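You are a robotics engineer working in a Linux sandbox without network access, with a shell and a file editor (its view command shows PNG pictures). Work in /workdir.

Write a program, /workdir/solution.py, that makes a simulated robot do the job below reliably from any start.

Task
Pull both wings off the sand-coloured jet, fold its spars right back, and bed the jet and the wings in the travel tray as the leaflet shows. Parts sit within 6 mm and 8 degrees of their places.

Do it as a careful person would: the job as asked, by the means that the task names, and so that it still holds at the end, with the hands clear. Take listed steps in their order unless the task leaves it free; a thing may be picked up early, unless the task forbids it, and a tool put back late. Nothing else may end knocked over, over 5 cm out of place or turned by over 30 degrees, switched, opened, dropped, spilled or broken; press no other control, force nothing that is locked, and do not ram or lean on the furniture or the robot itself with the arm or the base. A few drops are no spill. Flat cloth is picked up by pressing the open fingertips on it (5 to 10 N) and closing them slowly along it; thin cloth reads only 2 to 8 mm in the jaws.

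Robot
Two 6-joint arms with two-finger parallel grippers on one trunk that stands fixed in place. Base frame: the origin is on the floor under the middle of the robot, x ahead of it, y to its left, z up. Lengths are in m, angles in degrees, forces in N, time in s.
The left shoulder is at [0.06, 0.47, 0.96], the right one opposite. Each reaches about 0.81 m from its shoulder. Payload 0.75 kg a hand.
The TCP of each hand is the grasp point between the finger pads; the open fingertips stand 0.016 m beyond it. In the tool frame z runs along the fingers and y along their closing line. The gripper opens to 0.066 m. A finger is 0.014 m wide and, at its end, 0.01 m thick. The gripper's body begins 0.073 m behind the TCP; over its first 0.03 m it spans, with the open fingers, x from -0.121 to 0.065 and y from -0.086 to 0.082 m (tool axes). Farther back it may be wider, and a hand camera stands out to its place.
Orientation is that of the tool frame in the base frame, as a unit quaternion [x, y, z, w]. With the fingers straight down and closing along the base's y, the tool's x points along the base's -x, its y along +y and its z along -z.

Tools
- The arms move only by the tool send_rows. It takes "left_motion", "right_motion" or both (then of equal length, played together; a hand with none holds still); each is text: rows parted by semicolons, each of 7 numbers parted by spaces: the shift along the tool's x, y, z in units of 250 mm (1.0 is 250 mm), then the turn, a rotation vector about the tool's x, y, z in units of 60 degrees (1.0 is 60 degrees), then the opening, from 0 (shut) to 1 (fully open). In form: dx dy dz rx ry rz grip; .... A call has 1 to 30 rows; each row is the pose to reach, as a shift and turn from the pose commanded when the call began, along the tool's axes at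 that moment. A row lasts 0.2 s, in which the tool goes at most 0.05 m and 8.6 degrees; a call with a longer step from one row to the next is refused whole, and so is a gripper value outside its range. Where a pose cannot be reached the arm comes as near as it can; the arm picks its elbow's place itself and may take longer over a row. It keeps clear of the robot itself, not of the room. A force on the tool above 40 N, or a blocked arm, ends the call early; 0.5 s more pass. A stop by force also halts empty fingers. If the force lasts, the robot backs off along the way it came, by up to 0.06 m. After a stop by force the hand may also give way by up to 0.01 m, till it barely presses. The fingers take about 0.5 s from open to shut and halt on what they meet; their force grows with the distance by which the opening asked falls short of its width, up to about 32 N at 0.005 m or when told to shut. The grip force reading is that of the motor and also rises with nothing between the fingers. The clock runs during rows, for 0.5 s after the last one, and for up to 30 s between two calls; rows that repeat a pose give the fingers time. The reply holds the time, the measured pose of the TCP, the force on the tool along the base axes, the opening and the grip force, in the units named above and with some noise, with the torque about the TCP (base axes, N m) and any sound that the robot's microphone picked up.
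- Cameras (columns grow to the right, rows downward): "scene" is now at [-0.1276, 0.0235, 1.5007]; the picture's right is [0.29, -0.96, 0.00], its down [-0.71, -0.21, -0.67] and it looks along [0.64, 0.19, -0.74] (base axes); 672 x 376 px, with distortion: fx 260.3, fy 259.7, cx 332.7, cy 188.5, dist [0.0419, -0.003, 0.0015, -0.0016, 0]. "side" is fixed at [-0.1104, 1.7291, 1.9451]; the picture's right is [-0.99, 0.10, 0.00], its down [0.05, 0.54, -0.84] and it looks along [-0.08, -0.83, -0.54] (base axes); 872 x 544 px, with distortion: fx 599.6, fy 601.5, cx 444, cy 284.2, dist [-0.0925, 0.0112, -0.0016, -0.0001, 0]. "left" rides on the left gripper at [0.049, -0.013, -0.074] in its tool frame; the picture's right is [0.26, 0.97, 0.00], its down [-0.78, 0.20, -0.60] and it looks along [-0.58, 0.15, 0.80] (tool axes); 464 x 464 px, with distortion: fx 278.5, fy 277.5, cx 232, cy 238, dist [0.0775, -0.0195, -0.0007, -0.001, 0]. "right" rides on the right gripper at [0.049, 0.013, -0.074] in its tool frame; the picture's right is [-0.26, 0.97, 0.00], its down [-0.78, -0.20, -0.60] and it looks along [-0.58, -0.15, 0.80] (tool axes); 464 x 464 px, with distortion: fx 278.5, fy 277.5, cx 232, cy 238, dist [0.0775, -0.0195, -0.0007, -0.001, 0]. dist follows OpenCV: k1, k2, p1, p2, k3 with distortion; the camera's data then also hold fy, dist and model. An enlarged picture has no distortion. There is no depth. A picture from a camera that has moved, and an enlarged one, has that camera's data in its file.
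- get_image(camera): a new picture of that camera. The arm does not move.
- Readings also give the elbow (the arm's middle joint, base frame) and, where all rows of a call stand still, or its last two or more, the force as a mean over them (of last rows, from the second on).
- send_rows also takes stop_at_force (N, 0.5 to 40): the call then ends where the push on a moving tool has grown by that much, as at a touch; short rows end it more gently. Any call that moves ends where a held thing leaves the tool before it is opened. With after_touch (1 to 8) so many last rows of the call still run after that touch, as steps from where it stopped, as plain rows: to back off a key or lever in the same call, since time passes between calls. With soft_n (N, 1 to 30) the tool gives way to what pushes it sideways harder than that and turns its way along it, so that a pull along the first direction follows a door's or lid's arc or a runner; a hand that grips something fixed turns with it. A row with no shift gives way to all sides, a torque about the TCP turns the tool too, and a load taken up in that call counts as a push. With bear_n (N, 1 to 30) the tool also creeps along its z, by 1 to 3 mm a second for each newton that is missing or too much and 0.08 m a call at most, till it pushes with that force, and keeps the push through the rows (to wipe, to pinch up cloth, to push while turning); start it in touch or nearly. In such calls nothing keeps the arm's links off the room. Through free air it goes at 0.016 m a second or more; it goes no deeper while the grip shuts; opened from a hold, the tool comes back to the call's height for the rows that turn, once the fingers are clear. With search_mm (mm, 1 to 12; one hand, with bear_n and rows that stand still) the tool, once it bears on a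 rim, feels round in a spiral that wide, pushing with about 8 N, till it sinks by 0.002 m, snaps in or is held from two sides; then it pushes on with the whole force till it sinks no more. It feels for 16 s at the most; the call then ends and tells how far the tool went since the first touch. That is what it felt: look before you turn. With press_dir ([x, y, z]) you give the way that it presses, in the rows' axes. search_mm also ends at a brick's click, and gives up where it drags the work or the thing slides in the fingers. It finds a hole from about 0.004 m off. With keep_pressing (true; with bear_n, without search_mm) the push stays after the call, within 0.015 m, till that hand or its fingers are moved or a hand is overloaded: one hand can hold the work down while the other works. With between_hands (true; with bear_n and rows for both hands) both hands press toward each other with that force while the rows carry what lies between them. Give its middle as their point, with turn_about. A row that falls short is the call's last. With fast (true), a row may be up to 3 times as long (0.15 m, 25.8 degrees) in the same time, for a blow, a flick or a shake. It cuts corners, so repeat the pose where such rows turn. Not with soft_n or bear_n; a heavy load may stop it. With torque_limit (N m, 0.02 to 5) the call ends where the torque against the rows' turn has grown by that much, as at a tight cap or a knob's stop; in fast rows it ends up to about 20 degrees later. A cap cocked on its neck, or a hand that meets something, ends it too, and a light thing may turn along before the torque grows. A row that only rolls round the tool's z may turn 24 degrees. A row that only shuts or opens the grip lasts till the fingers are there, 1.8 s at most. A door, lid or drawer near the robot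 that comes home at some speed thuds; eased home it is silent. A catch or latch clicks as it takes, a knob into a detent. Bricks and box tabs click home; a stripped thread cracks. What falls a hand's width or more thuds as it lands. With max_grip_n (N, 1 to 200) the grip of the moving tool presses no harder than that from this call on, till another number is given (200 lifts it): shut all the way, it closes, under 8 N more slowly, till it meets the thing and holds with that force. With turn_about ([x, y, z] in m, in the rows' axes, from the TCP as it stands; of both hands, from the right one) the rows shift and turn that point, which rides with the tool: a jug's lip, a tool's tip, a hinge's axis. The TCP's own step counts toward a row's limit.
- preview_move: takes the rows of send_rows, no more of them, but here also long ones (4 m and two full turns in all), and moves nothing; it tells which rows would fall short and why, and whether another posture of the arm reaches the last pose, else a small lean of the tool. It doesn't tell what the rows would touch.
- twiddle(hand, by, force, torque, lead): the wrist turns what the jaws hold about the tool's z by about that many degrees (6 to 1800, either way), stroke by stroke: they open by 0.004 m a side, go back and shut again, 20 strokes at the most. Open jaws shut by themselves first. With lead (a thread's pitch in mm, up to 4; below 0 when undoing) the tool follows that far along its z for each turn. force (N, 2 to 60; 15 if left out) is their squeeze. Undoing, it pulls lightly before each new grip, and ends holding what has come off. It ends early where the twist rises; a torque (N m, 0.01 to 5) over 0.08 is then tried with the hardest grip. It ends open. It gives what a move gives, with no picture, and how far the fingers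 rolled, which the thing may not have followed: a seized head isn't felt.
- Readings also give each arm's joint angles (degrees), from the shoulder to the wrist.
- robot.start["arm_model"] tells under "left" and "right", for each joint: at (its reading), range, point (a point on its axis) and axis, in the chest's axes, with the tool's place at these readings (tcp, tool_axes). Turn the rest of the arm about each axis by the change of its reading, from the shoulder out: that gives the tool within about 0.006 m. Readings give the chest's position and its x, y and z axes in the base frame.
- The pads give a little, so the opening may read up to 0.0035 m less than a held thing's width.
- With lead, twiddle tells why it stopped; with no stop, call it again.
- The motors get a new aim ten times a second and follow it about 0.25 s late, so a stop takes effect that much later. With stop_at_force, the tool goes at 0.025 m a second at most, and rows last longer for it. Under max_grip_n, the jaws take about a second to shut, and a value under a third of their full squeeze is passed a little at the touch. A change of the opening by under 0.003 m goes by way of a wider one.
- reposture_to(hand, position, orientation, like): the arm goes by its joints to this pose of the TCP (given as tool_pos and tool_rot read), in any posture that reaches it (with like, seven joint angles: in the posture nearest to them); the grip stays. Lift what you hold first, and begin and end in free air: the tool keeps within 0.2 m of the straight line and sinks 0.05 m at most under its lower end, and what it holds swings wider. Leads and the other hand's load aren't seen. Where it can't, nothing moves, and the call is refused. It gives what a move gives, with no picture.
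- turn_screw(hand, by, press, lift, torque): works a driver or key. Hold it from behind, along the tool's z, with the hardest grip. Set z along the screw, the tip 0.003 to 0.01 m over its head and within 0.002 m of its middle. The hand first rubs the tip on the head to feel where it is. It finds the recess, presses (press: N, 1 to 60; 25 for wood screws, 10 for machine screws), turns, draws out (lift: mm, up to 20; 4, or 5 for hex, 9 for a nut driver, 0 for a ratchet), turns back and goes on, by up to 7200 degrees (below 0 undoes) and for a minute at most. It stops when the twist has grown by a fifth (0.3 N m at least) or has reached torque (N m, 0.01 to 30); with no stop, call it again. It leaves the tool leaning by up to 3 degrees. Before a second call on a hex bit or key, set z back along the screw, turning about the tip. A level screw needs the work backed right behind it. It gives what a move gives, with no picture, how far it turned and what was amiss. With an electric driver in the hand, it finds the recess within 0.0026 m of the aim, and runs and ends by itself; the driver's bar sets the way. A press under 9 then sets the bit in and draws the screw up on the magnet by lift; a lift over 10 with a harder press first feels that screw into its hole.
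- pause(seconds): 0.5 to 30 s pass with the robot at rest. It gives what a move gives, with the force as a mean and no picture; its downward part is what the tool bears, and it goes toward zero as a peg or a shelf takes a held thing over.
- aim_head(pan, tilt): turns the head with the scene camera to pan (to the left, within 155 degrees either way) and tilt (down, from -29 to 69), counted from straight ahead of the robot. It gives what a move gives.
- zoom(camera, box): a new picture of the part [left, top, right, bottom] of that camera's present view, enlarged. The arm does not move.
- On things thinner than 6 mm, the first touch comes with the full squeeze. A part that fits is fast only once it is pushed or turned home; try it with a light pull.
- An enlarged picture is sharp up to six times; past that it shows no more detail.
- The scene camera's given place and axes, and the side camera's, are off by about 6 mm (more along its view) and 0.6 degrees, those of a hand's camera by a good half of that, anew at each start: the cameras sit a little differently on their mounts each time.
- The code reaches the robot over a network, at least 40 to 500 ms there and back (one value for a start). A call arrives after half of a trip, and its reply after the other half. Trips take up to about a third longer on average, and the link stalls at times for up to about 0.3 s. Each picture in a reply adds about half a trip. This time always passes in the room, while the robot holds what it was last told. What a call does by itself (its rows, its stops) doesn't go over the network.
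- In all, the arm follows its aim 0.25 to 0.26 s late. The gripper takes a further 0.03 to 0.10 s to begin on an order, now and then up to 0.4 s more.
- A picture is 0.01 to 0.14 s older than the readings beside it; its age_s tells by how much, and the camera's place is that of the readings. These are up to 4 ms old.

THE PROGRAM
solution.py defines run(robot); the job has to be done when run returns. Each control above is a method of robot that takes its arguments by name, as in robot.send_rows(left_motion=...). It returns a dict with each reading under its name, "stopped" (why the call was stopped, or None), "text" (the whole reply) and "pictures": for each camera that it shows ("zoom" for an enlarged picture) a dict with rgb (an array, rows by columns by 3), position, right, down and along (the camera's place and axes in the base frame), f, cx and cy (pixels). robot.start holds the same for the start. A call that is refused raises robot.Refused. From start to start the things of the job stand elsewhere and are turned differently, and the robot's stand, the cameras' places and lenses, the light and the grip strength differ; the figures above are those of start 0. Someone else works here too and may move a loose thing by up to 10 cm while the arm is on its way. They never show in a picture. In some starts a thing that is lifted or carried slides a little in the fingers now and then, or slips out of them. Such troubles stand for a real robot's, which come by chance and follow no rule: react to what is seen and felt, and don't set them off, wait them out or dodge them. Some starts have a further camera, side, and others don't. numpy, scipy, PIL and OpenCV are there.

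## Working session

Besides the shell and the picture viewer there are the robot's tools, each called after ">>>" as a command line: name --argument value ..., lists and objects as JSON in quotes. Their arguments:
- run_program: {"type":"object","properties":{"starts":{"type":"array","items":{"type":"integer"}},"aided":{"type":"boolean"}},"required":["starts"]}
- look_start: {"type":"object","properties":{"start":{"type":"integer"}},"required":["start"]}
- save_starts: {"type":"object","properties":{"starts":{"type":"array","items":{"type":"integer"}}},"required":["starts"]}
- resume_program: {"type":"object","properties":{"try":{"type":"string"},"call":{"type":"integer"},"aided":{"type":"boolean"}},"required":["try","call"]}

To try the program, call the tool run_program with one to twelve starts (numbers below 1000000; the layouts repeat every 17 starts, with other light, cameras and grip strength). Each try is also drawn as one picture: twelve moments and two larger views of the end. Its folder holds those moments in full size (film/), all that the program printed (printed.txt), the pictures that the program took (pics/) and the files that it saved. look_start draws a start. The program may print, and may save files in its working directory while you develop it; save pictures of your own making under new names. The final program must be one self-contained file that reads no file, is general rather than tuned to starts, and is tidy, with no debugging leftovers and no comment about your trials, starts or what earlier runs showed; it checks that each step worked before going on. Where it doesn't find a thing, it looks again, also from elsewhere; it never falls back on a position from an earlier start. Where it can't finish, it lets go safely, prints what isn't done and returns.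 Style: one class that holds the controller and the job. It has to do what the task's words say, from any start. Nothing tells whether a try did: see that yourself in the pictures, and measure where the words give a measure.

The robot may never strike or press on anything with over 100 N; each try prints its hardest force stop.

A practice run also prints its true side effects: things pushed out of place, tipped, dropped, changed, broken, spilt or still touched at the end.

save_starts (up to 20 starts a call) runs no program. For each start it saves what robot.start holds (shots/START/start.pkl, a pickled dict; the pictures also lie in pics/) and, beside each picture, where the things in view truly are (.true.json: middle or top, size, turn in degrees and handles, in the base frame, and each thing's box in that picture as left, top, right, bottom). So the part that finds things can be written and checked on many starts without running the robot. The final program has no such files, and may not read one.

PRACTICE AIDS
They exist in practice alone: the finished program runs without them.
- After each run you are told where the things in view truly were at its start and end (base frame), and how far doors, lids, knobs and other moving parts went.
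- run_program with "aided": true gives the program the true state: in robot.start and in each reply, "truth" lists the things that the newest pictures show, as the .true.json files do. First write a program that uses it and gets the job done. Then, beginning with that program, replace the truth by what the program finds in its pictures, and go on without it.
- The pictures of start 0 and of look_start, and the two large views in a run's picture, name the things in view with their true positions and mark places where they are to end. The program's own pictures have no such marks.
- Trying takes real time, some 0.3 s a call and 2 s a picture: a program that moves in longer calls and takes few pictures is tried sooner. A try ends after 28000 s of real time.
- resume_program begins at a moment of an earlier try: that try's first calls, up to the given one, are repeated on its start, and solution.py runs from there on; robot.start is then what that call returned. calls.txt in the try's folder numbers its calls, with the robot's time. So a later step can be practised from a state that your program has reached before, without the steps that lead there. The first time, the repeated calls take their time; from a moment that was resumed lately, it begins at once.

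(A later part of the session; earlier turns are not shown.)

```bash
cd /workdir; cat src/60_find.py
```

```text
    # ------------------------------------------------------------ finding the things

    def fit(self, thing, views, spread, reaches, start=None):
        """Fit a thing to some views. It strays from where it is believed to be by the spread."""
        others, backdrops = self.screens(thing), self.screens(thing, self.tray)
        fit = Record(pose=thing.pose if start is None else start)
        for stage in (reaches[:-1], reaches[-1:]):
            own = [] if "wing" in thing.name else [(fit.pose, thing.solids)]
            sightings = [(view, visible(view, thing.edges, fit.pose, others + own, 0.5, backdrops))
                         for view in views]
            fit = align(fit.pose, sightings, thing.pose, np.diag(np.square(spread)), stage)
        fit.worth = (fit.support - 0.3).sum()
        return fit

    def find_tray(self, views):
        """Measure the tray where it was, and else look for it all over the board."""
        spread, reaches = (60, 60, 0.1, 0.05, 0.05, 20), (6, 4, 3, 2)
        best = self.fit(self.tray, views, spread, reaches)
        if best.score < 0.5:
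            evidence = [(view, np.clip(view.warm, -0.4, 0.4) * unscreened(view, [])) for view in views]
            for _, pose in search(evidence, TRAY_PLAN, TRAY_RIM - 8, 3, range(-45, 46, 3)):
                fit = self.fit(self.tray, views, spread, reaches, shift(z=-pose[2, 3]) @ pose)
                best = max(best, fit, key=lambda fit: fit.worth)
        self.tray.pose = best.pose

    def find_jet(self, views):
        """Measure the jet where it was, and else look for it all over the board."""
        def fits(pose):
            level = shift(z=self.ground(pose[:3, 3]) - pose[2, 3]) @ levelled(pose)
            standing = self.fit(new_jet(level, self.spars), views, (15, 15, 2, 1.5, 1.5, 8), (9, 6, 3, 2))
            tipped = self.fit(new_jet(standing.pose, self.spars), views, (15, 15, 12, 8, 8, 8), (9, 6, 3, 2))
            tipped.worth *= 0.85
            return [standing, tipped]

        last, self.jet = self.jet, None
        options = fits(last.pose) if last else []
        if not options or options[0].score < 0.6:
            evidence = [(view, view.sand * unscreened(view, [(np.eye(4), LEAFLET_SPACE)])) for view in views]
            for _, pose in search(evidence, JET_PLAN, 52, 4, range(0, 360, 4)):
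                options += fits(pose)
        best = max(options, key=lambda fit: fit.worth)
        if best.score > 0.3 and best.support.sum() > 40:
            self.jet = new_jet(best.pose, self.spars)

    def measure_spars(self, views):
        jet = self.jet
        screens = self.screens(jet) + [(jet.pose, JET_SOLIDS)]

        def worth(side, angle):
            outline = moved(spar_frame(side, angle), SPAR_EDGES)
            sightings = [(view, visible(view, outline, jet.pose, screens, 0)) for view in views]
            return (align(jet.pose, sightings, jet.pose, 1e-6 * np.eye(6), [2.5]).support - 0.25).sum()

        for side in SIDES:
            angle = max(np.arange(0, SPAR_FOLD + 1, 3), key=partial(worth, side))
            angle = max(angle + np.arange(-2, 2.1, 0.5), key=partial(worth, side))
            if worth(side, angle) > 4:
                self.spars[side] = angle
        jet.solids = new_jet(jet.pose, self.spars).solids

    def find_wings(self, views, last):
        """Measure the wings where they were, and else look for them all over the board, either way
        up, the plainer one first."""
        for _ in SIDES:
            screens = self.screens(self.tray) + [(np.eye(4), LEAFLET_SPACE), (self.tray.pose, TRAY_WALLS)]
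            evidence = {1: [(view, view.sand * unscreened(view, screens)) for view in views],
                        -1: [(view, view.grey * unscreened(view, screens + [(self.tray.pose, TRAY_PRINTS)]))
                             for view in views]}
            missing = sorted(SIDES.keys() - self.wings.keys())
            options = [self.weigh_wing(side, pose, True, views, evidence)
                       for side in missing for pose in self.wing_places(side, last.get(side))]
            plain = any(wing.score > 0.58 and wing.worth > 1.2 for wing in options)
            guesses = [(side, last[side].pose, False) for side in missing if side in last]
            guesses += [] if plain else self.wing_guesses(missing, evidence)
            options += [self.weigh_wing(*guess, views, evidence) for guess in guesses]
            best = max(options, key=lambda wing: wing.worth)
            for _ in range(2):
                if not best.level and best.score < 0.72:
                    best = max([best] + [self.weigh_wing(best.side, nudge(best.pose, step), False, views, evidence)
                                         for step in JOLTS], key=lambda wing: wing.worth)
            if best.worth > 0.25 and best.score > 0.2:
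                self.wings[best.side] = best

    def wing_places(self, side, last):
        """Where a wing may well lie level: in its bed, on its spar, or on the mat where it was."""
        poses = [self.tray.pose @ WING_BEDS[side]]
        if self.jet is not None:
            poses.append(self.jet.pose @ spar_frame(side, self.spars[side]) @ WING_ON_SPAR @ handed(side))
        if last is not None and lean(last.pose) < 4 and abs(last.pose[2, 3] - WING_ON_MAT) < 5:
            flip = turn("x", 0 if last.pose[2, 2] > 0 else 180)
            poses.append(shift(z=WING_ON_MAT - last.pose[2, 3]) @ levelled(last.pose) @ flip)
        return poses

    def wing_guesses(self, sides, evidence):
        """Rough poses of wings, and whether they would lie level there."""
        found = []
        for side, (face, height) in product(sides, ((1, WING_ON_MAT), (-1, WING_ON_MAT),
                                                    (1, 25), (-1, 25), (1, 48), (-1, 48))):
            flip = turn("x", 90 - 90 * face)
            outline = place(flip @ handed(side), [(x, y, 0) for x, y in WING])
            shapes = [(outline * (1.12, 1.25, 1), -0.5), (outline, 1)]
            found += [(score, side, pose @ flip) for score, pose in search(evidence[face], shapes, height, 4)]
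        guesses, top = [], max(score for score, *_ in found)
        for score, side, pose in found:
            if score > 0.5 * top and self.misfit(new_wing(side, pose)) < 22:
                guesses.append((side, pose, False))
                if pose[2, 3] == WING_ON_MAT:
                    guesses += [(side, shift(z=height) @ pose, True)
                                for height in {0.0, float(self.ground(pose[:3, 3]))}]
        return guesses

    def weigh_wing(self, side, pose, level, views, evidence):
        """A wing fitted from a guess, with what speaks for it: its colour, its edges and seams,
        and that it rests on something."""
        wing = new_wing(side, pose)
        fit = self.fit(wing, views, (10, 10, 0.5, 0.4, 0.4, 8) if level else (12, 12, 12, 10, 10, 10),
                       (8, 5, 3, 2))
        wing.pose, wing.level, wing.score = fit.pose, level, fit.score
        face = place(wing.pose @ handed(side), WING_FACE)
        cover = sum(sample(picture, project(view, face)).mean()
                    for view, picture in evidence[1 if wing.pose[2, 2] > 0 else -1])
        wing.worth = ((cover + min(fit.worth / 60, 8 * cover)) * (1.1 if level else 1)
                      / (1 + (max(0, self.misfit(wing) - 4) / 8) ** 2))
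        return wing

    def misfit(self, wing):
        """How far a wing floats clear of all things, or is sunk in them."""
        skin = skin_of(wing.pose, wing.solids)[::4]
        height = (skin[:, 2] - self.ground(skin)).min()
        room = min(clearance(pose, solids, skin) for pose, solids in self.screens(wing))
        return max(min(room, height), -height, -room - 4)

    def ground(self, points):
        """The height of what lies under points: the tray's floor, the mat, the table or nothing."""
        in_tray = (np.abs(place(inverse(self.tray.pose), points)[..., :2]) < TRAY).all(-1)
        on_mat = (np.abs(points[..., :2]) < MAT).all(-1)
        return np.select([in_tray, on_mat, points[..., 0] > TABLE_EDGE], [TRAY_FLOOR, 0.0, TABLE], -700.0)

    def follow(self, arm, thing, with_scene=False, doubt=3.0):
        """Look at a thing with a hand's camera and correct its pose, and the hold on it."""
        views = [self.hand_view(arm)]
        if with_scene:
            views.append(self.scene_view(place(thing.pose, corners_of(thing))))
        resting = thing is not arm.load and lean(thing.pose) < 1.5 and doubt <= 3
        spread = doubt * np.array([1, 1, 0.3, 0.3, 0.3, 1] if resting else [1] * 6)
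        fit = self.fit(thing, views, spread, (2.5 * doubt, 4, 2.5, 1.5))
        if fit.score < 0.7:
            pivot = views[0].tool if thing is arm.load else thing.pose
            for step in JOLTS:
                start = pivot @ nudge(np.eye(4), step) @ inverse(pivot) @ thing.pose
                other = self.fit(thing, views, 3 * spread, (8, 5, 4, 2.5, 1.5), start)
                fit = other if other.worth > 1.15 * fit.worth + 2 else fit
        if fit.score < 0.42 or fit.support.sum() < 12:
            if not with_scene:
                return self.follow(arm, thing, True, doubt)
            raise Trouble(f"the {thing.name} is not where it should be")
        thing.pose = fit.pose
        if thing is arm.load:
            arm.hold = inverse(views[0].tool) @ fit.pose
        return fit

    def follow_jet(self, arm, way):
        """Look how far the jet came along as something on it was pulled some way."""
        jet, before = self.jet, self.jet.pose
        views = [self.hand_view(arm), self.scene_view(place(before, corners_of(jet)))]
        jet.pose = max((self.fit(jet, views, (30, 30, 2, 2, 2, 8), (9, 6, 3, 2), shift(*part * way) @ before)
                        for part in np.linspace(0, 1, 5)), key=lambda fit: fit.worth).pose
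        return gap(before, jet.pose)[:3] @ way / (way @ way)

    def follow_tray(self):
        """Look whether the tray was moved. Gives by how much."""
        before = self.tray.pose
        self.find_tray([self.scene_view(rectangle((-200, 230), (-440, 20), 20))])
        if (apart(before, self.tray.pose) < (3, 1)).all():
            self.tray.pose = before
        return self.tray.pose @ inverse(before)

    def overview(self):
        """Park the arms and take enlarged pictures of both halves of the board."""
        for arm in self.arms:
            self.park(arm)
        return [self.scene_view(rectangle((-200, 230), span, 20)) for span in ((-30, 470), (-440, 20))]

    def start_up(self):
        for arm in self.arms:
            self.begin(arm)
        self.find_workplace()
        self.find_things(self.overview())
        self.calibrate(self.right, self.tray.pose[:3, 3] + (-20, 60, 0))
        self.park(self.right)
        return self.calibrate(self.left, np.array([0.0, 230, 0]))

    def find_things(self, views):
        last, self.wings = self.wings, {}
        self.find_tray(views)
        self.find_jet(views)
        if self.jet is not None:
            self.measure_spars(views)
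        self.find_wings(views, last)

    def survey(self, views=()):
        """Find all things anew. The scene camera cannot tell how high a wing lies, so a hand's
        camera looks too unless the wing lies level where it was believed to be. For a missing
        thing it looks somewhere else each time."""
        last, views = self.wings, self.overview() + list(views)
        self.find_things(views)
        points = [wing.pose[:3, 3] for side, wing in self.wings.items() if not wing.level or wing.score < 0.5
                  or side not in last or (apart(last[side].pose, wing.pose) > (8, 4)).any()]
        if self.jet is not None and (len(self.wings) < 2 or lean(self.jet.pose) > 6):
            points.append(self.jet.pose[:3, 3])
        if self.jet is None or len(self.wings) < 2:
            points.append(LOOKOUTS[self.searches % len(LOOKOUTS)])
            self.searches += 1
        views = views[:2]
        for point in points:
            arm = self.left if place(inverse(self.base), point)[1] > 0 else self.right
            self.clear_the_way(arm)
            views += self.look_around(arm, point, (-55, 55))
        if points:
            self.wings.update(last)
            self.find_things(views)
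```

```bash
cd /workdir; cat src/70_plan.py
```

```text
    # ------------------------------------------------------------ planning

    def strain(self, arm, poses):
        """What it costs an arm to take these poses: more near its limits, endless beyond them."""
        joints = self.joints_for(arm, poses)
        room = np.minimum(joints - JOINT_LOW, JOINT_HIGH - joints)
        return np.where(room > 0, 1.5 * np.clip(1 - room / 25, 0, 1) ** 2, np.inf).sum(-1)

    def obstacles(self, *without):
        """Points on the things."""
        return np.vstack([skin_of(*screen) for screen in self.screens(*without)])

    def crowding(self, arm, poses, opening, obstacles):
        """What it costs a hand to pass these poses: more near things, endless where it touches."""
        solids, points = hand_solids(arm.side, round(opening)), hand_points(arm.side, round(opening))
        body, room = np.vstack([each.corners for each in solids[2:]]), np.inf
        for pose in poses:
            x, _, z = place(arm.shoulder @ forward(self.joints_for(arm, pose)), points).T
            near = obstacles[np.abs(obstacles - pose[:3, 3]).max(1) < 220]
            room = min(room, clearance(pose, solids[:2], near), clearance(pose, solids[2:], near) - 3,
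                       place(pose, body)[:, 2].min() - 10, np.maximum(x - STAND_FRONT, z - STAND_TOP).min(),
                       self.leeway(place(pose, points)).min() - 5)
            if room < 0.5:
                return np.inf
        return max(0.0, 7 - room) / 3

    def leeway(self, points):
        """How far points stay from the leaflet, the wall and the robot's stand."""
        x, _, z = np.moveaxis(place(inverse(self.base), points), -1, 0)
        return np.min([depth(LEAFLET_SPACE, points), points[..., 1] - WALL,
                       np.maximum(x - STAND_FRONT, z - STAND_TOP)], axis=0)

    def tip_height(self, pose, opening):
        tips = fingertips(pose, opening)
        return (tips[:, 2] - self.ground(tips)).min()

    def free_spots(self, thing):
        """The poses on the mat at which a thing can be set down clear of the others."""
        if thing is self.jet:
            poses, probes = spots_on_mat(WHEELS, 0), corners_of(thing)
            scale, margin = (1, 1, 1), 14
        else:
            feet = place(handed(thing.side), [(-35, -30, 0), (-25, 35, 0), (20, -30, 0), (20, 15, 0)])
            poses = spots_on_mat(feet, WING_ON_MAT)
            probes = place(handed(thing.side), [*WING_FACE[::12], *[(x, y, 0) for x, y in WING]])
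            scale, margin = (1, 1, 0.7), 18
        others = np.vstack([self.obstacles(thing, *self.wings_on_jet() * (thing is self.jet)),
                            skin_of(self.tray.pose, TRAY_SPACE)])
        tree = cKDTree(np.unique(np.round(others * scale / 4), axis=0) * 4)
        probes = spread_over(poses, probes)
        free = np.isinf(tree.query(probes * scale, distance_upper_bound=margin)[0])
        return poses[(free & (self.leeway(probes) > margin)).all(1)]

    def stops(self, thing):
        """The free spots that lie between the arms."""
        spots = self.free_spots(thing)
        x, y, _ = place(inverse(self.base), spots[:, :3, 3]).T
        return spots[np.hypot(x - 60, np.abs(y) + 470) < (820 if thing is self.jet else 690)]

    def grips_for(self, thing):
        if thing is self.jet:
            return fin_grips()
        if any(arm.load is thing for arm in self.arms):
            return wing_grips(thing.side, 1, WING_ON_MAT, STATIONS)
        height, ground = thing.pose[2, 3], self.ground(thing.pose[:3, 3])
        grips = wing_grips(thing.side, np.sign(thing.pose[2, 2]), max(WING_ON_MAT, height - ground),
                           STATIONS + (36, 50) * bool(height > TRAY_RIM))
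        narrow = [changed(grip, opening=grip.width + 8, cost=grip.cost + 2) for grip in grips]
        return grips + narrow * bool(ground > 0)

    def plan(self, thing, goals, wishes=0.0, stops=(), grips=None, arms=None, avoid=NOWHERE):
        """The first leg, as (arm, grip, pose), of the cheapest way to bring a thing to one of some
        goals, each with its cost. On the way it may be set down at stops and taken up anew."""
        held = [(arm, changed(arm.grip, pose=inverse(arm.hold))) for arm in self.arms if arm.load is thing]
        options = held + list(product(arms or self.arms, grips or self.grips_for(thing)))
        poses = np.array([thing.pose, *goals, *stops])
        final = np.r_[np.inf, wishes + np.zeros(len(goals)), np.full(len(stops), np.inf)]
        cost = np.array([self.strain(arm, poses @ grip.pose)
                         + self.strain(arm, shift(z=35) @ poses @ grip.pose) / 2
                         + grip.cost / 2 + self.failures[arm.name, grip.key] for arm, grip in options])
        cost[[self.tip_height(thing.pose @ grip.pose, grip.opening) < -5 for _, grip in options], 0] = np.inf
        if held:
            cost[:, 0] = np.r_[0, np.full(len(options) - 1, np.inf)]
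        obstacles, checked = np.vstack([self.obstacles(thing), avoid]), {(0, 0)} if held else set()
        while chain := cheapest_chain(cost, final):
            fresh = [link for link in chain if link not in checked]
            for option, spot in fresh:
                arm, grip = options[option]
                opening = grip.width + 7 if spot == chain[-1][1] else grip.opening
                cost[option, spot] += self.crowding(arm, way_in(poses[spot] @ grip.pose), opening, obstacles)
                checked.add((option, spot))
            if fresh:
                continue
            for (option, start), (_, end) in zip(chain[::2], chain[1::2]):
                arm, grip = options[option]
                if thing is self.jet and not self.jet_path(arm, grip.pose, *poses[[start, end]]):
                    cost[option, end if start == 0 else start] = np.inf
                    break
            else:
                return *options[chain[0][0]], poses[chain[1][1]]
        raise NoWay(f"no way was found to move the {thing.name}")

    def jet_path(self, arm, grip, start, goal):
        """Poses that take the jet low and level from above its start to above its goal, or None."""
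        low = all(self.ground(place(pose, WHEELS)).max() <= 0 for pose in (start, goal))
        start, goal = (shift(z=(22 if low else 48) - pose[2, 3]) @ levelled(pose) for pose in (start, goal))
        short = (heading(goal) - heading(start) + 180) % 360 - 180
        touching = [wing for wing in self.wings.values()
                    if clearance(self.jet.pose, self.jet.solids, skin_of(wing.pose, wing.solids)) < 5]
        obstacles = self.obstacles(self.jet, *touching)
        for swing, back in product((short, short - np.copysign(360, short)), (0, WRIST)):
            pivot = shift(*place(grip, (0, 0, -back)))
            step = np.r_[gap(start @ pivot, goal @ pivot)[:3], 0, 0, swing]
            count = int(max(np.linalg.norm(step[:3]) / 30, abs(swing) / 6)) + 1
            path = np.array([nudge(start @ pivot, step * k / count) @ inverse(pivot) for k in range(count + 1)])
            if (abs(swing) < 200 and np.isfinite(self.strain(arm, path @ grip)).all()
                    and np.abs(np.diff(self.joints_for(arm, path @ grip), axis=0)).max() < 25
                    and self.leeway(spread_over(path, corners_of(self.jet))).min() > 10
                    and all(clearance(pose, self.jet.solids, obstacles) > 5 for pose in path[1::2])
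                    and np.isfinite(self.crowding(arm, path[1::2] @ grip, 2, obstacles))):
                return list(path)
        return None

    def wings_on_jet(self):
        """The wings that the jet bears, the highest first."""
        def borne(wing):
            skin = skin_of(wing.pose, wing.solids)
            skin = skin[skin[:, 2] > self.jet.pose[2, 3] + 28]
            return len(skin) and clearance(self.jet.pose, self.jet.solids, skin - 3 * UP) < 4

        return sorted(filter(borne, self.wings.values()), key=lambda wing: -wing.pose[2, 3])

    def aloft(self, wing):
        corners = place(wing.pose, corners_of(wing))
        return (corners[:, 2] - self.ground(corners)).min() > 8

    def on_spar(self, wing):
        spars = self.jet.solids[len(JET_SOLIDS):]
        return clearance(self.jet.pose, spars, skin_of(wing.pose, wing.solids)) < -0.5

    def ways_off(self, wing):
        """The poses to which a wing can be drawn off the jet, and how much it rubs on the way.
        From a spar it comes off along its span."""
        jet, skin = self.jet, skin_of(wing.pose, wing.solids)[::3]
        ways = [UP] + [slanted(bearing, angle) for bearing in range(0, 360, 20) for angle in (50, 87)]
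        if self.on_spar(wing):
            ways = [unit((wing.pose @ handed(wing.side) @ turn("z", -WING_SWEEP))[:3, 0] * (1, 1, 0))]
        rooms = np.array([[clearance(jet.pose, jet.solids, skin + way * step) for step in range(4, 140, 4)]
                          for way in ways])
        rubbing = np.clip(3 - rooms, 0, None).sum(1)
        best = [k for k in rubbing.argsort()[:10] if rubbing[k] < rubbing.min() + 8]
        return ([shift(*ways[k] * (4 * (rooms[k] < 5).sum() + 14)) @ wing.pose for k in best],
                rubbing[best] / 3)

    def other(self, arm):
        return self.left if arm is self.right else self.right

    def team_up(self, wing, task):
        """An arm and its grip on a fin, best the one by a wing, and the plan that the task makes for
        the other arm, which has to avoid the first one's hand and the room under its forearm."""
        jet, obstacles = self.jet, self.obstacles(self.jet)
        options = [(self.strain(arm, jet.pose @ grip.pose) + grip.cost + self.failures[arm.name, grip.key]
                    + (grip.key[1] != wing.side), arm, grip) for arm, grip in product(self.arms, fin_grips())]
        for cost, holder, hold in sorted(options, key=lambda option: option[0]):
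            tool = jet.pose @ hold.pose
            if np.isinf(cost) or np.isinf(self.crowding(holder, way_in(tool), hold.opening, obstacles)):
                continue
            forearm = np.linspace(place(tool, (0, 0, -WRIST)), (self.base @ holder.shoulder)[:3, 3], 40)
            hand = place(tool, hand_points(holder.side, round(hold.opening)))
            avoid = np.vstack([hand + step for step in 1.5 * JOLTS[:, :3]]
                              + [forearm * (1, 1, part) for part in np.linspace(0, 1.2, 12)])
            with suppress(NoWay):
                return holder, hold, task(arms=[self.other(holder)], avoid=avoid)
        raise NoWay("the hands cannot both get at the jet")

    def ease(self, arm, thing, grips, spots):
        """For each of some spots of the jet, what it costs an arm to take the jet there by the
        easiest of some grips, or to take a wing on it and draw it off."""
        ends = [thing.pose] + ([] if thing is self.jet else self.ways_off(thing)[0][:1])
        obstacles, least = self.obstacles(thing), np.full(len(spots), np.inf)
        for grip in grips:
            hand = hand_solids(arm.side, round(grip.opening))
            room = min(clearance(tool, hand, obstacles) for tool in way_in(thing.pose @ grip.pose))
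            if room > 1.5:
                strain = sum(self.strain(arm, spots @ (inverse(self.jet.pose) @ end @ grip.pose)) for end in ends)
                least = np.minimum(least, strain + grip.cost / 2 + max(0, 7 - room) / 3)
        return least

    def finger_path(self, points, fronts, obstacles, arms=None, avoid=NOWHERE):
        """An arm, and the poses in which its shut fingers touch some points in turn: with their
        side, from the given fronts, or with their tips where the fronts are None."""
        finger, best = skin_of(np.eye(4), hand_solids(1, 0)[:2]), (np.inf, None, None)
        obstacles = np.vstack([obstacles, avoid])
        for arm, angle, spin in product(arms or self.arms, (0, 12, 24, 34, 42, 50), range(0, 360, 30)):
            upright = tool_at(np.zeros(3), -slanted(self.bearing(arm, points[0]), angle), slanted(spin, 90))
            skin = place(upright, finger)
            if fronts is None:
                tips = points - skin[skin[:, 2].argmin()] * (0.5, 0.5, 1)
            else:
                side = skin[np.abs(skin[:, 2] - 7) < 3]
                tips = points - 7 * UP - (side @ fronts.T).min(0)[:, None] * fronts
            path = [shift(*tip) @ upright for tip in tips]
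            cost = (angle / 30) ** 2 + self.strain(arm, np.array([*path, shift(z=40) @ path[0]])).max()
            if cost < best[0]:
                cost += self.crowding(arm, path[::2], 0, obstacles)
                best = min(best, (cost, arm, path), key=lambda choice: choice[0])
        if best[1] is None:
            raise NoWay("the fingers cannot get there")
        return best[1:]

    def bearing(self, arm, point):
        """The direction from a point to an arm's shoulder."""
        x, y, _ = (self.base @ arm.shoulder)[:3, 3] - point
        return np.degrees(np.arctan2(y, x))

    def meeting(self, giver, taker):
        """Where, low over the mat, a held wing can pass to the other hand, and that hand's grip."""
        def effort(arm, tools):
            lowest = spread_over(tools, hand_points(arm.side, 66)[:64])[..., 2].min(1)
            return (self.strain(arm, tools) + self.strain(arm, tools @ shift(z=-70))
                    + np.where(lowest > 20, 0, np.inf))

        wing, obstacles, hold = giver.load, self.obstacles(giver.load), inverse(giver.hold)
        poses = np.array([shift(x, y, z) @ turn("z", swivel) @ turn("x", tilt + giver.side * 90) @ turn("z", spin)
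                          for x, y, z, swivel, tilt, spin in
                          product((-80, -10), (70, 140), (90, 130, 180), (-25, 0, 25), (-25, 0, 25), range(0, 360, 30))])
        given = (effort(giver, poses @ hold) + poses[:, 2, 3] / 40
                 + np.abs(self.joints_for(giver, poses @ hold)[:, 5]) / 200)
        poses, given = poses[np.isfinite(given)], given[np.isfinite(given)]
        giving = skin_of(hold, hand_solids(giver.side, round(self.width(giver))))
        choices = []
        for grip in wing_grips(wing.side, 1, 5, STATIONS, (0, 10, 18, 25, 33)):
            room = clearance(grip.pose, hand_solids(taker.side, round(grip.opening)), giving)
            cost = (given + effort(taker, poses @ grip.pose) + grip.cost + max(0, 18 - room) / 4
                    + self.failures[taker.name, grip.key])
            choices += [(cost[k], poses[k], grip) for k in cost.argsort()[:20] if room > 6 and cost[k] < np.inf]
        for _, pose, grip in sorted(choices, key=lambda choice: choice[0]):
            if clearance(pose, wing.solids, obstacles) > 15 and not any(
                    self.crowding(arm, [tool, tool @ shift(z=-70)], FULL_OPENING, obstacles)
                    for arm, tool in ((giver, pose @ hold), (taker, pose @ grip.pose))):
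                return pose, grip
        raise NoWay(f"the {wing.name} cannot be handed over")
```

```bash
cd /workdir; cat src/80_skills.py src/90_job.py
```

```text
    # ------------------------------------------------------------ handling

    def pick(self, arm, thing, grip):
        """Take a thing by a grip, and look at it twice on the way in."""
        def target(back=0.0):
            return thing.pose @ grip.pose @ shift(z=-back)

        arm.opening, arm.grip = grip.opening, grip
        self.travel(arm, target(80))
        self.follow(arm, thing)
        self.settle(arm, target(35), within=3, tries=2, pace=20)
        self.follow(arm, thing)
        self.settle(arm, target(12), within=1.5, tries=4)
        if self.tip_height(target(), grip.opening) < 1.5:
            self.move(arm, target(), shift(z=-5) @ target(), pace=4)
        else:
            self.settle(arm, target(), within=1.2, tries=4, pace=5)
        self.close_on(arm, thing, grip)

    def close_on(self, arm, thing, grip):
        self.set_jaws(arm, 0, max_grip_n=grip.force)
        if abs(self.width(arm) - grip.width) > max(1.4, 0.17 * grip.width):
            raise Trouble(f"the fingers missed the {thing.name}")
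        arm.load, arm.grip, arm.hold = thing, grip, inverse(self.tool(arm)) @ thing.pose

    def release(self, arm, back=45.0):
        """Open just enough, and draw the hand back."""
        if arm.load is not None:
            arm.load.pose, arm.load = self.tool(arm) @ arm.hold, None
        self.set_jaws(arm, self.width(arm) + (7 if self.width(arm) > 15 else 20))
        self.move(arm, arm.goal @ shift(z=-12), pace=5)
        self.move(arm, arm.goal @ shift(z=12 - back), pace=15)

    def holding(self, arm, pose, height=0.0):
        """The tool's pose that brings what it holds to a pose, or some height above it."""
        return shift(z=height) @ pose @ inverse(arm.hold)

    def lift(self, arm, height):
        self.move(arm, shift(z=height) @ self.tool(arm), pace=6)
        self.follow(arm, arm.load)

    def carry(self, arm, pose):
        """Take the held wing to a pose, as low as there is room for it and the hand."""
        solids = hand_solids(arm.side, round(self.width(arm))) + carried(arm.hold, arm.load.solids)
        corners, obstacles = np.vstack([each.corners for each in solids]), self.obstacles(arm.load)

        def room(tool):
            return min(clearance(tool, solids, obstacles), place(tool, corners)[:, 2].min())

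        goal = self.holding(arm, pose)
        needed = min(18, room(self.tool(arm)) - 1, room(goal) - 1)
        for height in (60, 80, 110, 150, 200):
            if min(map(room, self.route(arm, goal, height))) > needed:
                break
        self.travel(arm, goal, height, pace=30)

    def hover(self, arm, goal, height, within):
        """Bring the held thing over its goal, by sight, till none of it is off to the side."""
        thing = arm.load
        for _ in range(5):
            self.settle(arm, self.holding(arm, goal, height), within=0.6 * within, tries=8)
            self.follow(arm, thing, with_scene=thing is self.jet)
            miss = place(thing.pose, corners_of(thing)) - place(goal, corners_of(thing))
            if np.abs(miss[:, :2]).max() < within:
                break

    def set_wing_down(self, arm, goal):
        """Carry the held wing to a spot on the mat or to its bed, and let go."""
        wing = arm.load
        self.carry(arm, shift(z=35) @ goal)
        self.follow(arm, wing)
        if self.ground(goal[:3, 3]) > 0:
            goal = self.follow_tray() @ goal
            self.hover(arm, goal, max(0, 30 - goal[2, 3]), 1.0)
            self.settle(arm, self.holding(arm, goal, 1), within=0.8, tries=5, pace=3)
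        else:
            self.settle(arm, self.holding(arm, goal, 12), within=3, tries=2)
            height = max(0.5, -self.tip_height(self.holding(arm, goal), self.width(arm)))
            self.settle(arm, self.holding(arm, goal, height), within=2, tries=2, pace=4)
        self.release(arm)
        self.follow(arm, wing, with_scene=True, doubt=4)

    def set_jet_down(self, arm, goal):
        """Carry the held jet low and level to a spot on the mat or to its bed, and let go."""
        jet, bedding = self.jet, self.ground(goal[:3, 3]) > 0
        path = self.jet_path(arm, inverse(arm.hold), jet.pose, goal)
        if path is None:
            raise Trouble("there is no room to carry the jet")
        riders = [(wing, inverse(jet.pose)) for wing in self.wings_on_jet() if self.aloft(wing)]
        self.lift(arm, min(20, path[0][2, 3] - jet.pose[2, 3]))
        for stage in [path[:1]] + [path[first:first + 6] for first in range(1, len(path), 6)]:
            self.move(arm, *[self.holding(arm, pose) for pose in stage], pace=14)
            self.follow(arm, jet, with_scene=bedding)
        if bedding:
            goal = self.follow_tray() @ goal
            self.hover(arm, goal, 14, 1.5)
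        self.settle(arm, self.holding(arm, goal, 3), within=1.5, tries=3, pace=4)
        self.move(arm, self.holding(arm, goal, -1), pace=3)
        self.release(arm, 60)
        for wing, seat in riders:
            wing.pose = jet.pose @ seat @ wing.pose

    def deliver(self, thing, goals, wishes=0.0, stops=()):
        """Do the next leg of a thing's way: take it unless it is held, carry it, set it down."""
        arm, grip, goal = self.plan(thing, goals, wishes, stops)
        self.clear_the_way(arm)
        if arm.load is not thing:
            self.pick(arm, thing, grip)
            if thing is not self.jet:
                self.lift(arm, 30)
        if thing is self.jet:
            self.set_jet_down(arm, goal)
        else:
            self.set_wing_down(arm, goal)

    def clear_the_way(self, arm):
        if self.other(arm).load is None:
            self.park(self.other(arm))

    def take_off(self, wing):
        """Pull a wing off the jet with one hand, and lay it aside."""
        arm, grip, goal = self.plan(wing, *self.ways_off(wing))
        way = goal[:3, 3] - wing.pose[:3, 3]
        first = way * min(1, 40 / np.linalg.norm(way))
        self.clear_the_way(arm)
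        self.pick(arm, wing, grip)
        self.follow(arm, wing)
        start = self.tool(arm)
        self.move(arm, shift(*first) @ start, pace=5)
        if self.follow_jet(arm, first) > 0.7:
            self.tight.add(wing.side)
            self.move(arm, start, pace=5)
            raise Trouble(f"the {wing.name} sits tight")
        self.move(arm, shift(*way) @ start, pace=5)
        self.follow(arm, wing)
        self.lift(arm, 25)
        self.lay_aside(wing)

    def hold_jet(self, holder, hold, wing):
        """Take the jet by a fin where it stands. Gives how this has moved the wing on it."""
        before, seat = wing.pose, inverse(self.jet.pose) @ wing.pose
        self.clear_the_way(holder)
        self.pick(holder, self.jet, hold)
        self.follow(holder, self.jet)
        wing.pose = self.jet.pose @ seat
        return wing.pose @ inverse(before)

    def let_jet_go(self, holder):
        holder.goal = self.tool(holder)
        self.release(holder, 60)

    def work_loose(self, wing):
        """Pull a tight wing off while the other hand holds the jet. The arms are soft: the farther
        their commands part, the harder they pull."""
        holder, hold, (arm, grip, goal) = self.team_up(wing, partial(self.plan, wing, *self.ways_off(wing)))
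        way = goal[:3, 3] - wing.pose[:3, 3]
        self.hold_jet(holder, hold, wing)
        self.pick(arm, wing, grip)
        self.follow(arm, wing)
        start, stand = self.tool(arm), self.tool(holder)
        self.move(arm, shift(*way) @ start, pace=4)
        for back in (0, 25, 50):
            self.move(holder, shift(*-back * unit(way) * (1, 1, 0)) @ stand, pace=4)
            self.wait(1 + back / 5)
            self.follow(holder, self.jet)
            self.follow(arm, wing)
            if clearance(self.jet.pose, self.jet.solids, skin_of(wing.pose, wing.solids)) > 2:
                break
        else:
            self.move(holder, stand, pace=6)
            self.move(arm, start, pace=6)
            raise Trouble(f"the {wing.name} did not come off")
        self.let_jet_go(holder)
        self.lift(arm, 25)
        self.lay_aside(wing)

    def pry(self, wing):
        """Ease a wing that is jammed on a spar: while one hand holds the jet, the other one's shut
        fingers lean on the wing's tip from behind till it swings forward."""
        if not self.on_spar(wing):
            raise NoWay(f"the {wing.name} is not on a spar")
        seat, steps = wing.pose @ handed(wing.side), np.linspace(-14, 82, 9)
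        ahead = unit(seat[:3, 1] * (1, 1, 0))
        points = place(seat, (48, -32, -5)) + np.outer(steps, ahead + UP / 12)
        holder, hold, (arm, path) = self.team_up(wing, partial(
            self.finger_path, points, np.tile(-ahead, (len(steps), 1)),
            np.vstack([self.obstacles(self.jet, wing), skin_of(self.jet.pose, JET_SOLIDS)])))
        path = self.reach_with_fingers(arm, wing, self.hold_jet(holder, hold, wing) @ np.array(path))
        self.settle(arm, path[0], within=1.5, tries=3, pace=5)
        self.move(arm, *path[1:], pace=3)
        for _ in range(8):
            if apart(self.tool(arm), path[-1])[0] > 28:
                self.wait(6)
        back = shift(*-15 * ahead) @ self.tool(arm)
        self.move(arm, back, back @ shift(z=-60), pace=8)
        self.let_jet_go(holder)

    def lay_aside(self, wing):
        """Lay a wing on the mat, away from the room that the jet needs next to the tray."""
        spots = self.free_spots(wing)
        if wing.pose[2, 2] < 0:
            spots = spots @ turn("x", 180)
        self.deliver(wing, spots, (400 - spots[:, 1, 3]) / 100 + np.abs(spots[:, 0, 3] + 60) / 100)

    def bring_jet_nearer(self, wing):
        """Set the jet where the left hand can pull a wing off it with ease."""
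        spots = self.free_spots(self.jet)
        self.shift_jet(spots, self.ease(self.left, wing, self.grips_for(wing), spots))

    def bring_jet_between(self, wing):
        """Set the jet where the left hand gets at a wing on it while the right one holds a fin.
        That arm holds firmest when the jet's tail points at its shoulder."""
        spots = self.free_spots(self.jet)
        radial = unit((spots[:, :3, 3] - (self.base @ self.right.shoulder)[:3, 3]) * (1, 1, 0))
        askew = np.degrees(np.arccos((spots[:, :3, 1] * radial).sum(1).clip(-1, 1)))
        self.shift_jet(spots, self.ease(self.left, wing, self.grips_for(wing), spots)
                       + self.ease(self.right, self.jet, fin_grips(), spots) + (askew / 20) ** 2)

    def centre(self, jet):
        """Set the jet where the fingers get at both its spars."""
        spots = self.free_spots(jet)
        self.shift_jet(spots, np.linalg.norm(spots[:, :2, 3] - JET_AT_HAND, axis=1) / 30)

    def shift_jet(self, spots, ease):
        """Take the jet to an easy spot nearby, keeping the wings on it away from the table's edge."""
        seats = place(inverse(self.jet.pose), [thing.pose[:3, 3] for thing in (self.jet, *self.wings_on_jet())])
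        risk = np.clip(TABLE_EDGE + 130 - spread_over(spots, seats)[..., 0].min(1), 0, None) / 2
        moves = np.array([apart(self.jet.pose, spot) @ (0.01, 0.02) for spot in spots])
        self.deliver(self.jet, spots, 3 * ease + moves + risk)

    def fold(self, side):
        """Push a spar back with the shut fingers."""
        jet = self.jet
        spars = np.array([jet.pose @ spar_frame(side, angle) for angle in
                          np.linspace(jet.spars[side] - 12, SPAR_FOLD + 9 + 3 * self.folds[side], 9)])
        arm, path = self.finger_path(spread_over(spars, [SPAR_TOUCH])[:, 0], spars[:, :3, :3] @ SPAR_FRONT,
                                     np.vstack([self.obstacles(jet), skin_of(jet.pose, JET_SOLIDS)]))
        path = self.reach_with_fingers(arm, jet, path)
        self.settle(arm, path[0], within=1.5, tries=3, pace=5)
        self.folds[side] += 1
        self.move(arm, *path[1:], pace=4)
        self.move(arm, path[-2], path[-2] @ shift(z=-60), pace=10)

    def reach_with_fingers(self, arm, thing, path):
        """Bring the shut fingers over the start of a path. Gives the path as the thing is seen."""
        self.clear_the_way(arm)
        before, arm.opening = thing.pose, FULL_OPENING
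        self.travel(arm, path[0] @ shift(z=-70))
        self.follow(arm, thing)
        self.set_jaws(arm, 0)
        path = [thing.pose @ inverse(before) @ pose for pose in path]
        self.settle(arm, shift(z=18) @ path[0], within=2, tries=3)
        return path

    def drag(self, thing):
        """Slide a thing that cannot be gripped to an easier place, with the fingertips on it."""
        if thing is self.jet:
            easy, points = JET_AT_HAND, place(thing.pose, JET_TOP)
        else:
            easy, points = WING_AT_HAND, place(thing.pose @ handed(thing.side), WING_TOP) + 3 * UP
        obstacles, own = self.obstacles(thing), skin_of(thing.pose, thing.solids)

        def ease(way):
            rooms = np.array([clearance(shift(*part * way) @ thing.pose, thing.solids, obstacles)
                              for part in np.linspace(0.2, 1, 5)])
            return 3 * rooms.mean() + 30 * min(0, rooms.min()) - np.linalg.norm(thing.pose[:2, 3] + way[:2] - easy)

        way = max((length * slanted(bearing, 90) for length, bearing in product((20, 60), range(0, 360, 15))), key=ease)
        for point in sorted(points, key=lambda point: -point @ way):
            with suppress(NoWay):
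                arm, path = self.finger_path(point + np.outer(np.linspace(0, 1, 5), way), None, obstacles,
                                             avoid=own[own[:, 2] > point[2] + 15])
                path = self.reach_with_fingers(arm, thing, path)
                self.move(arm, path[0], shift(z=-9) @ path[0], pace=4)
                self.move(arm, *[shift(z=-9) @ pose for pose in path], pace=4, stop_at_force=16)
                self.move(arm, path[-1] @ shift(z=-50), pace=10)
                return
        raise NoWay(f"the {thing.name} is out of reach")

    def turn_over(self, wing):
        """Turn an upside-down wing over by passing it from one hand to the other."""
        grips = wing_grips(wing.side, -1, WING_ON_MAT, [22])
        giver, grip, _ = self.plan(wing, [shift(z=30) @ wing.pose], grips=grips)
        taker = self.other(giver)
        self.clear_the_way(giver)
        self.pick(giver, wing, grip)
        self.move(giver, shift(z=30) @ self.tool(giver), pace=6)
        with suppress(Trouble):
            self.follow(giver, wing)
        pose, grip = self.meeting(giver, taker)
        self.carry(giver, pose)
        taker.opening, taker.grip = grip.opening, grip
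        wing.pose = self.tool(giver) @ giver.hold
        self.travel(taker, wing.pose @ grip.pose @ shift(z=-80), height=220)
        for back in (40, 15, 0):
            self.follow(taker, wing, doubt=8 if back == 40 else 3)
            self.settle(taker, wing.pose @ grip.pose @ shift(z=-back), within=1.5, tries=4)
        self.close_on(taker, wing, grip)
        self.release(giver, 70)
        self.park(giver)
        self.follow(taker, wing)
        self.stow(wing)

    def beds(self, thing):
        """A thing's place in the tray, and its cost. Where the hand has no room, a wing may be let
        go at the height of the pegs, or a little aslant."""
        if thing is self.jet:
            return [self.tray.pose @ JET_BED], 0.0
        bed, ways = self.tray.pose @ WING_BEDS[thing.side], list(product((0, 4, 7), (0, -4, 4, -8, 8)))
        return ([bed @ shift(z=height + 0.3 * abs(roll)) @ turn("x", roll) for height, roll in ways],
                np.array([0.6 * height + 0.7 * abs(roll) for height, roll in ways]))

    # ------------------------------------------------------------ the job

    def bedded(self, thing, slack=1.0):
        if thing is None:
            return False
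        distance, angle = apart(self.beds(thing)[0][0], thing.pose)
        return distance < 4 * slack and angle < (2.5 if thing is self.jet else 5) * slack

    def unfolded(self):
        return [side for side in SIDES if self.jet.spars[side] < SPAR_FOLD - 0.6 - 0.7 * self.folds[side]]

    def undone(self):
        """What is left to do, in words."""
        if self.jet is None:
            return ["the jet was not found"]
        return ([f"the {SIDES[side]} spar is not folded" for side in self.unfolded()]
                + ["the jet is not in its bed"] * (not self.bedded(self.jet))
                + [f"the {name} wing is not in its bed" for side, name in SIDES.items()
                   if not self.bedded(self.wings.get(side))])

    def next_steps(self):
        """The steps that may come next, the best first, each with what it is done to."""
        if self.jet is None:
            return []
        borne = self.wings_on_jet()
        aloft = list(filter(self.aloft, borne))
        tight = [wing for wing in aloft if wing.side in self.tight or self.on_spar(wing) and not wing.level]
        loose = sorted((wing for wing in self.wings.values() if not self.bedded(wing)),
                       key=lambda wing: (-round(wing.pose[2, 3] / 5), wing.pose[1, 3]))
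        steps = [(self.take_off, wing) for wing in borne if not any(wing is other for other in tight)]
        if aloft:
            return (steps + list(product([self.work_loose, self.pry, self.bring_jet_between, self.take_off], tight))
                    + list(product([self.bring_jet_nearer, self.drag], (wing for _, wing in steps if self.aloft(wing)))))
        if self.unfolded():
            return steps + list(product([self.fold], self.unfolded())) + [(self.centre, self.jet), (self.drag, self.jet)]
        if not self.bedded(self.jet):
            return steps + [(self.stow, self.jet), *product([self.lay_aside], loose), (self.drag, self.jet)]
        return ([(self.stow if wing.pose[2, 2] > 0 else self.turn_over, wing) for wing in loose]
                + list(product([self.lay_aside], (wing for wing in loose if not wing.level)))
                + list(product([self.drag], loose)))

    def stow(self, thing):
        self.deliver(thing, *self.beds(thing), self.stops(thing))

    def take_step(self):
        """Do the first of the next steps that can be done, unless it has had more than its share
        of tries. Tells whether there was one."""
        steps = {(step.__name__, getattr(thing, "name", thing)): partial(step, thing)
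                 for step, thing in self.next_steps()}
        for key in sorted(steps, key=lambda key: self.tries[key] // PATIENCE.get(key[0], 1)):
            self.tries[key] += 1
            try:
                steps[key]()
                return True
            except NoWay:
                self.tries[key] -= 1
                if any(arm.load for arm in self.arms):
                    raise
        return False

    def put_down(self, arm):
        """Lower what a hand holds till it rests on whatever is under it."""
        thing = arm.load
        skin = skin_of(arm.goal @ arm.hold, thing.solids)[::3]
        drop, most = 0, min((skin[:, 2] - self.ground(skin)).min(), self.tip_height(arm.goal, self.width(arm)))
        while drop < min(most, 400) - 2 and all(clearance(pose, solids, skin - drop * UP) > 3
                                                for pose, solids in self.screens(thing)):
            drop += 2
        self.move(arm, shift(z=-drop) @ arm.goal, pace=6, stop_at_force=12)

    def recover(self):
        """After a step that failed, put down what is still held, let go and draw back."""
        for arm in self.arms:
            if arm.parked:
                continue
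            if arm.grip is not None:
                self.failures[arm.name, arm.grip.key] += 1
            arm.goal = self.tool(arm)
            if arm.load is not None and self.width(arm) > 0.5 * arm.grip.width:
                with suppress(Trouble):
                    self.put_down(arm)
            with suppress(Trouble):
                self.release(arm)
            arm.load = None

    def work(self):
        """Look and do the next step, till the job is seen to be done or no step is left."""
        undone, views, idle = ["the board was not made out"], None, 0
        for steps_left in reversed(range(MOST_STEPS + 1)):
            try:
                views = self.start_up() if views is None else []
                self.survey(views)
                undone = self.undone()
                if not undone or not steps_left or idle == len(LOOKOUTS):
                    break
                idle = 0 if self.take_step() else idle + 1
            except (Trouble, self.robot.Refused) as trouble:
                print(f"A step failed: {trouble}.")
                self.recover()
        for arm in self.arms:
            self.park(arm)
        print(f"Not done: {'; '.join(undone)}." if undone else
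              "Done: the spars are folded, and the jet and both wings are in the tray.")


def run(robot):
    JetPacker(robot).work()
```

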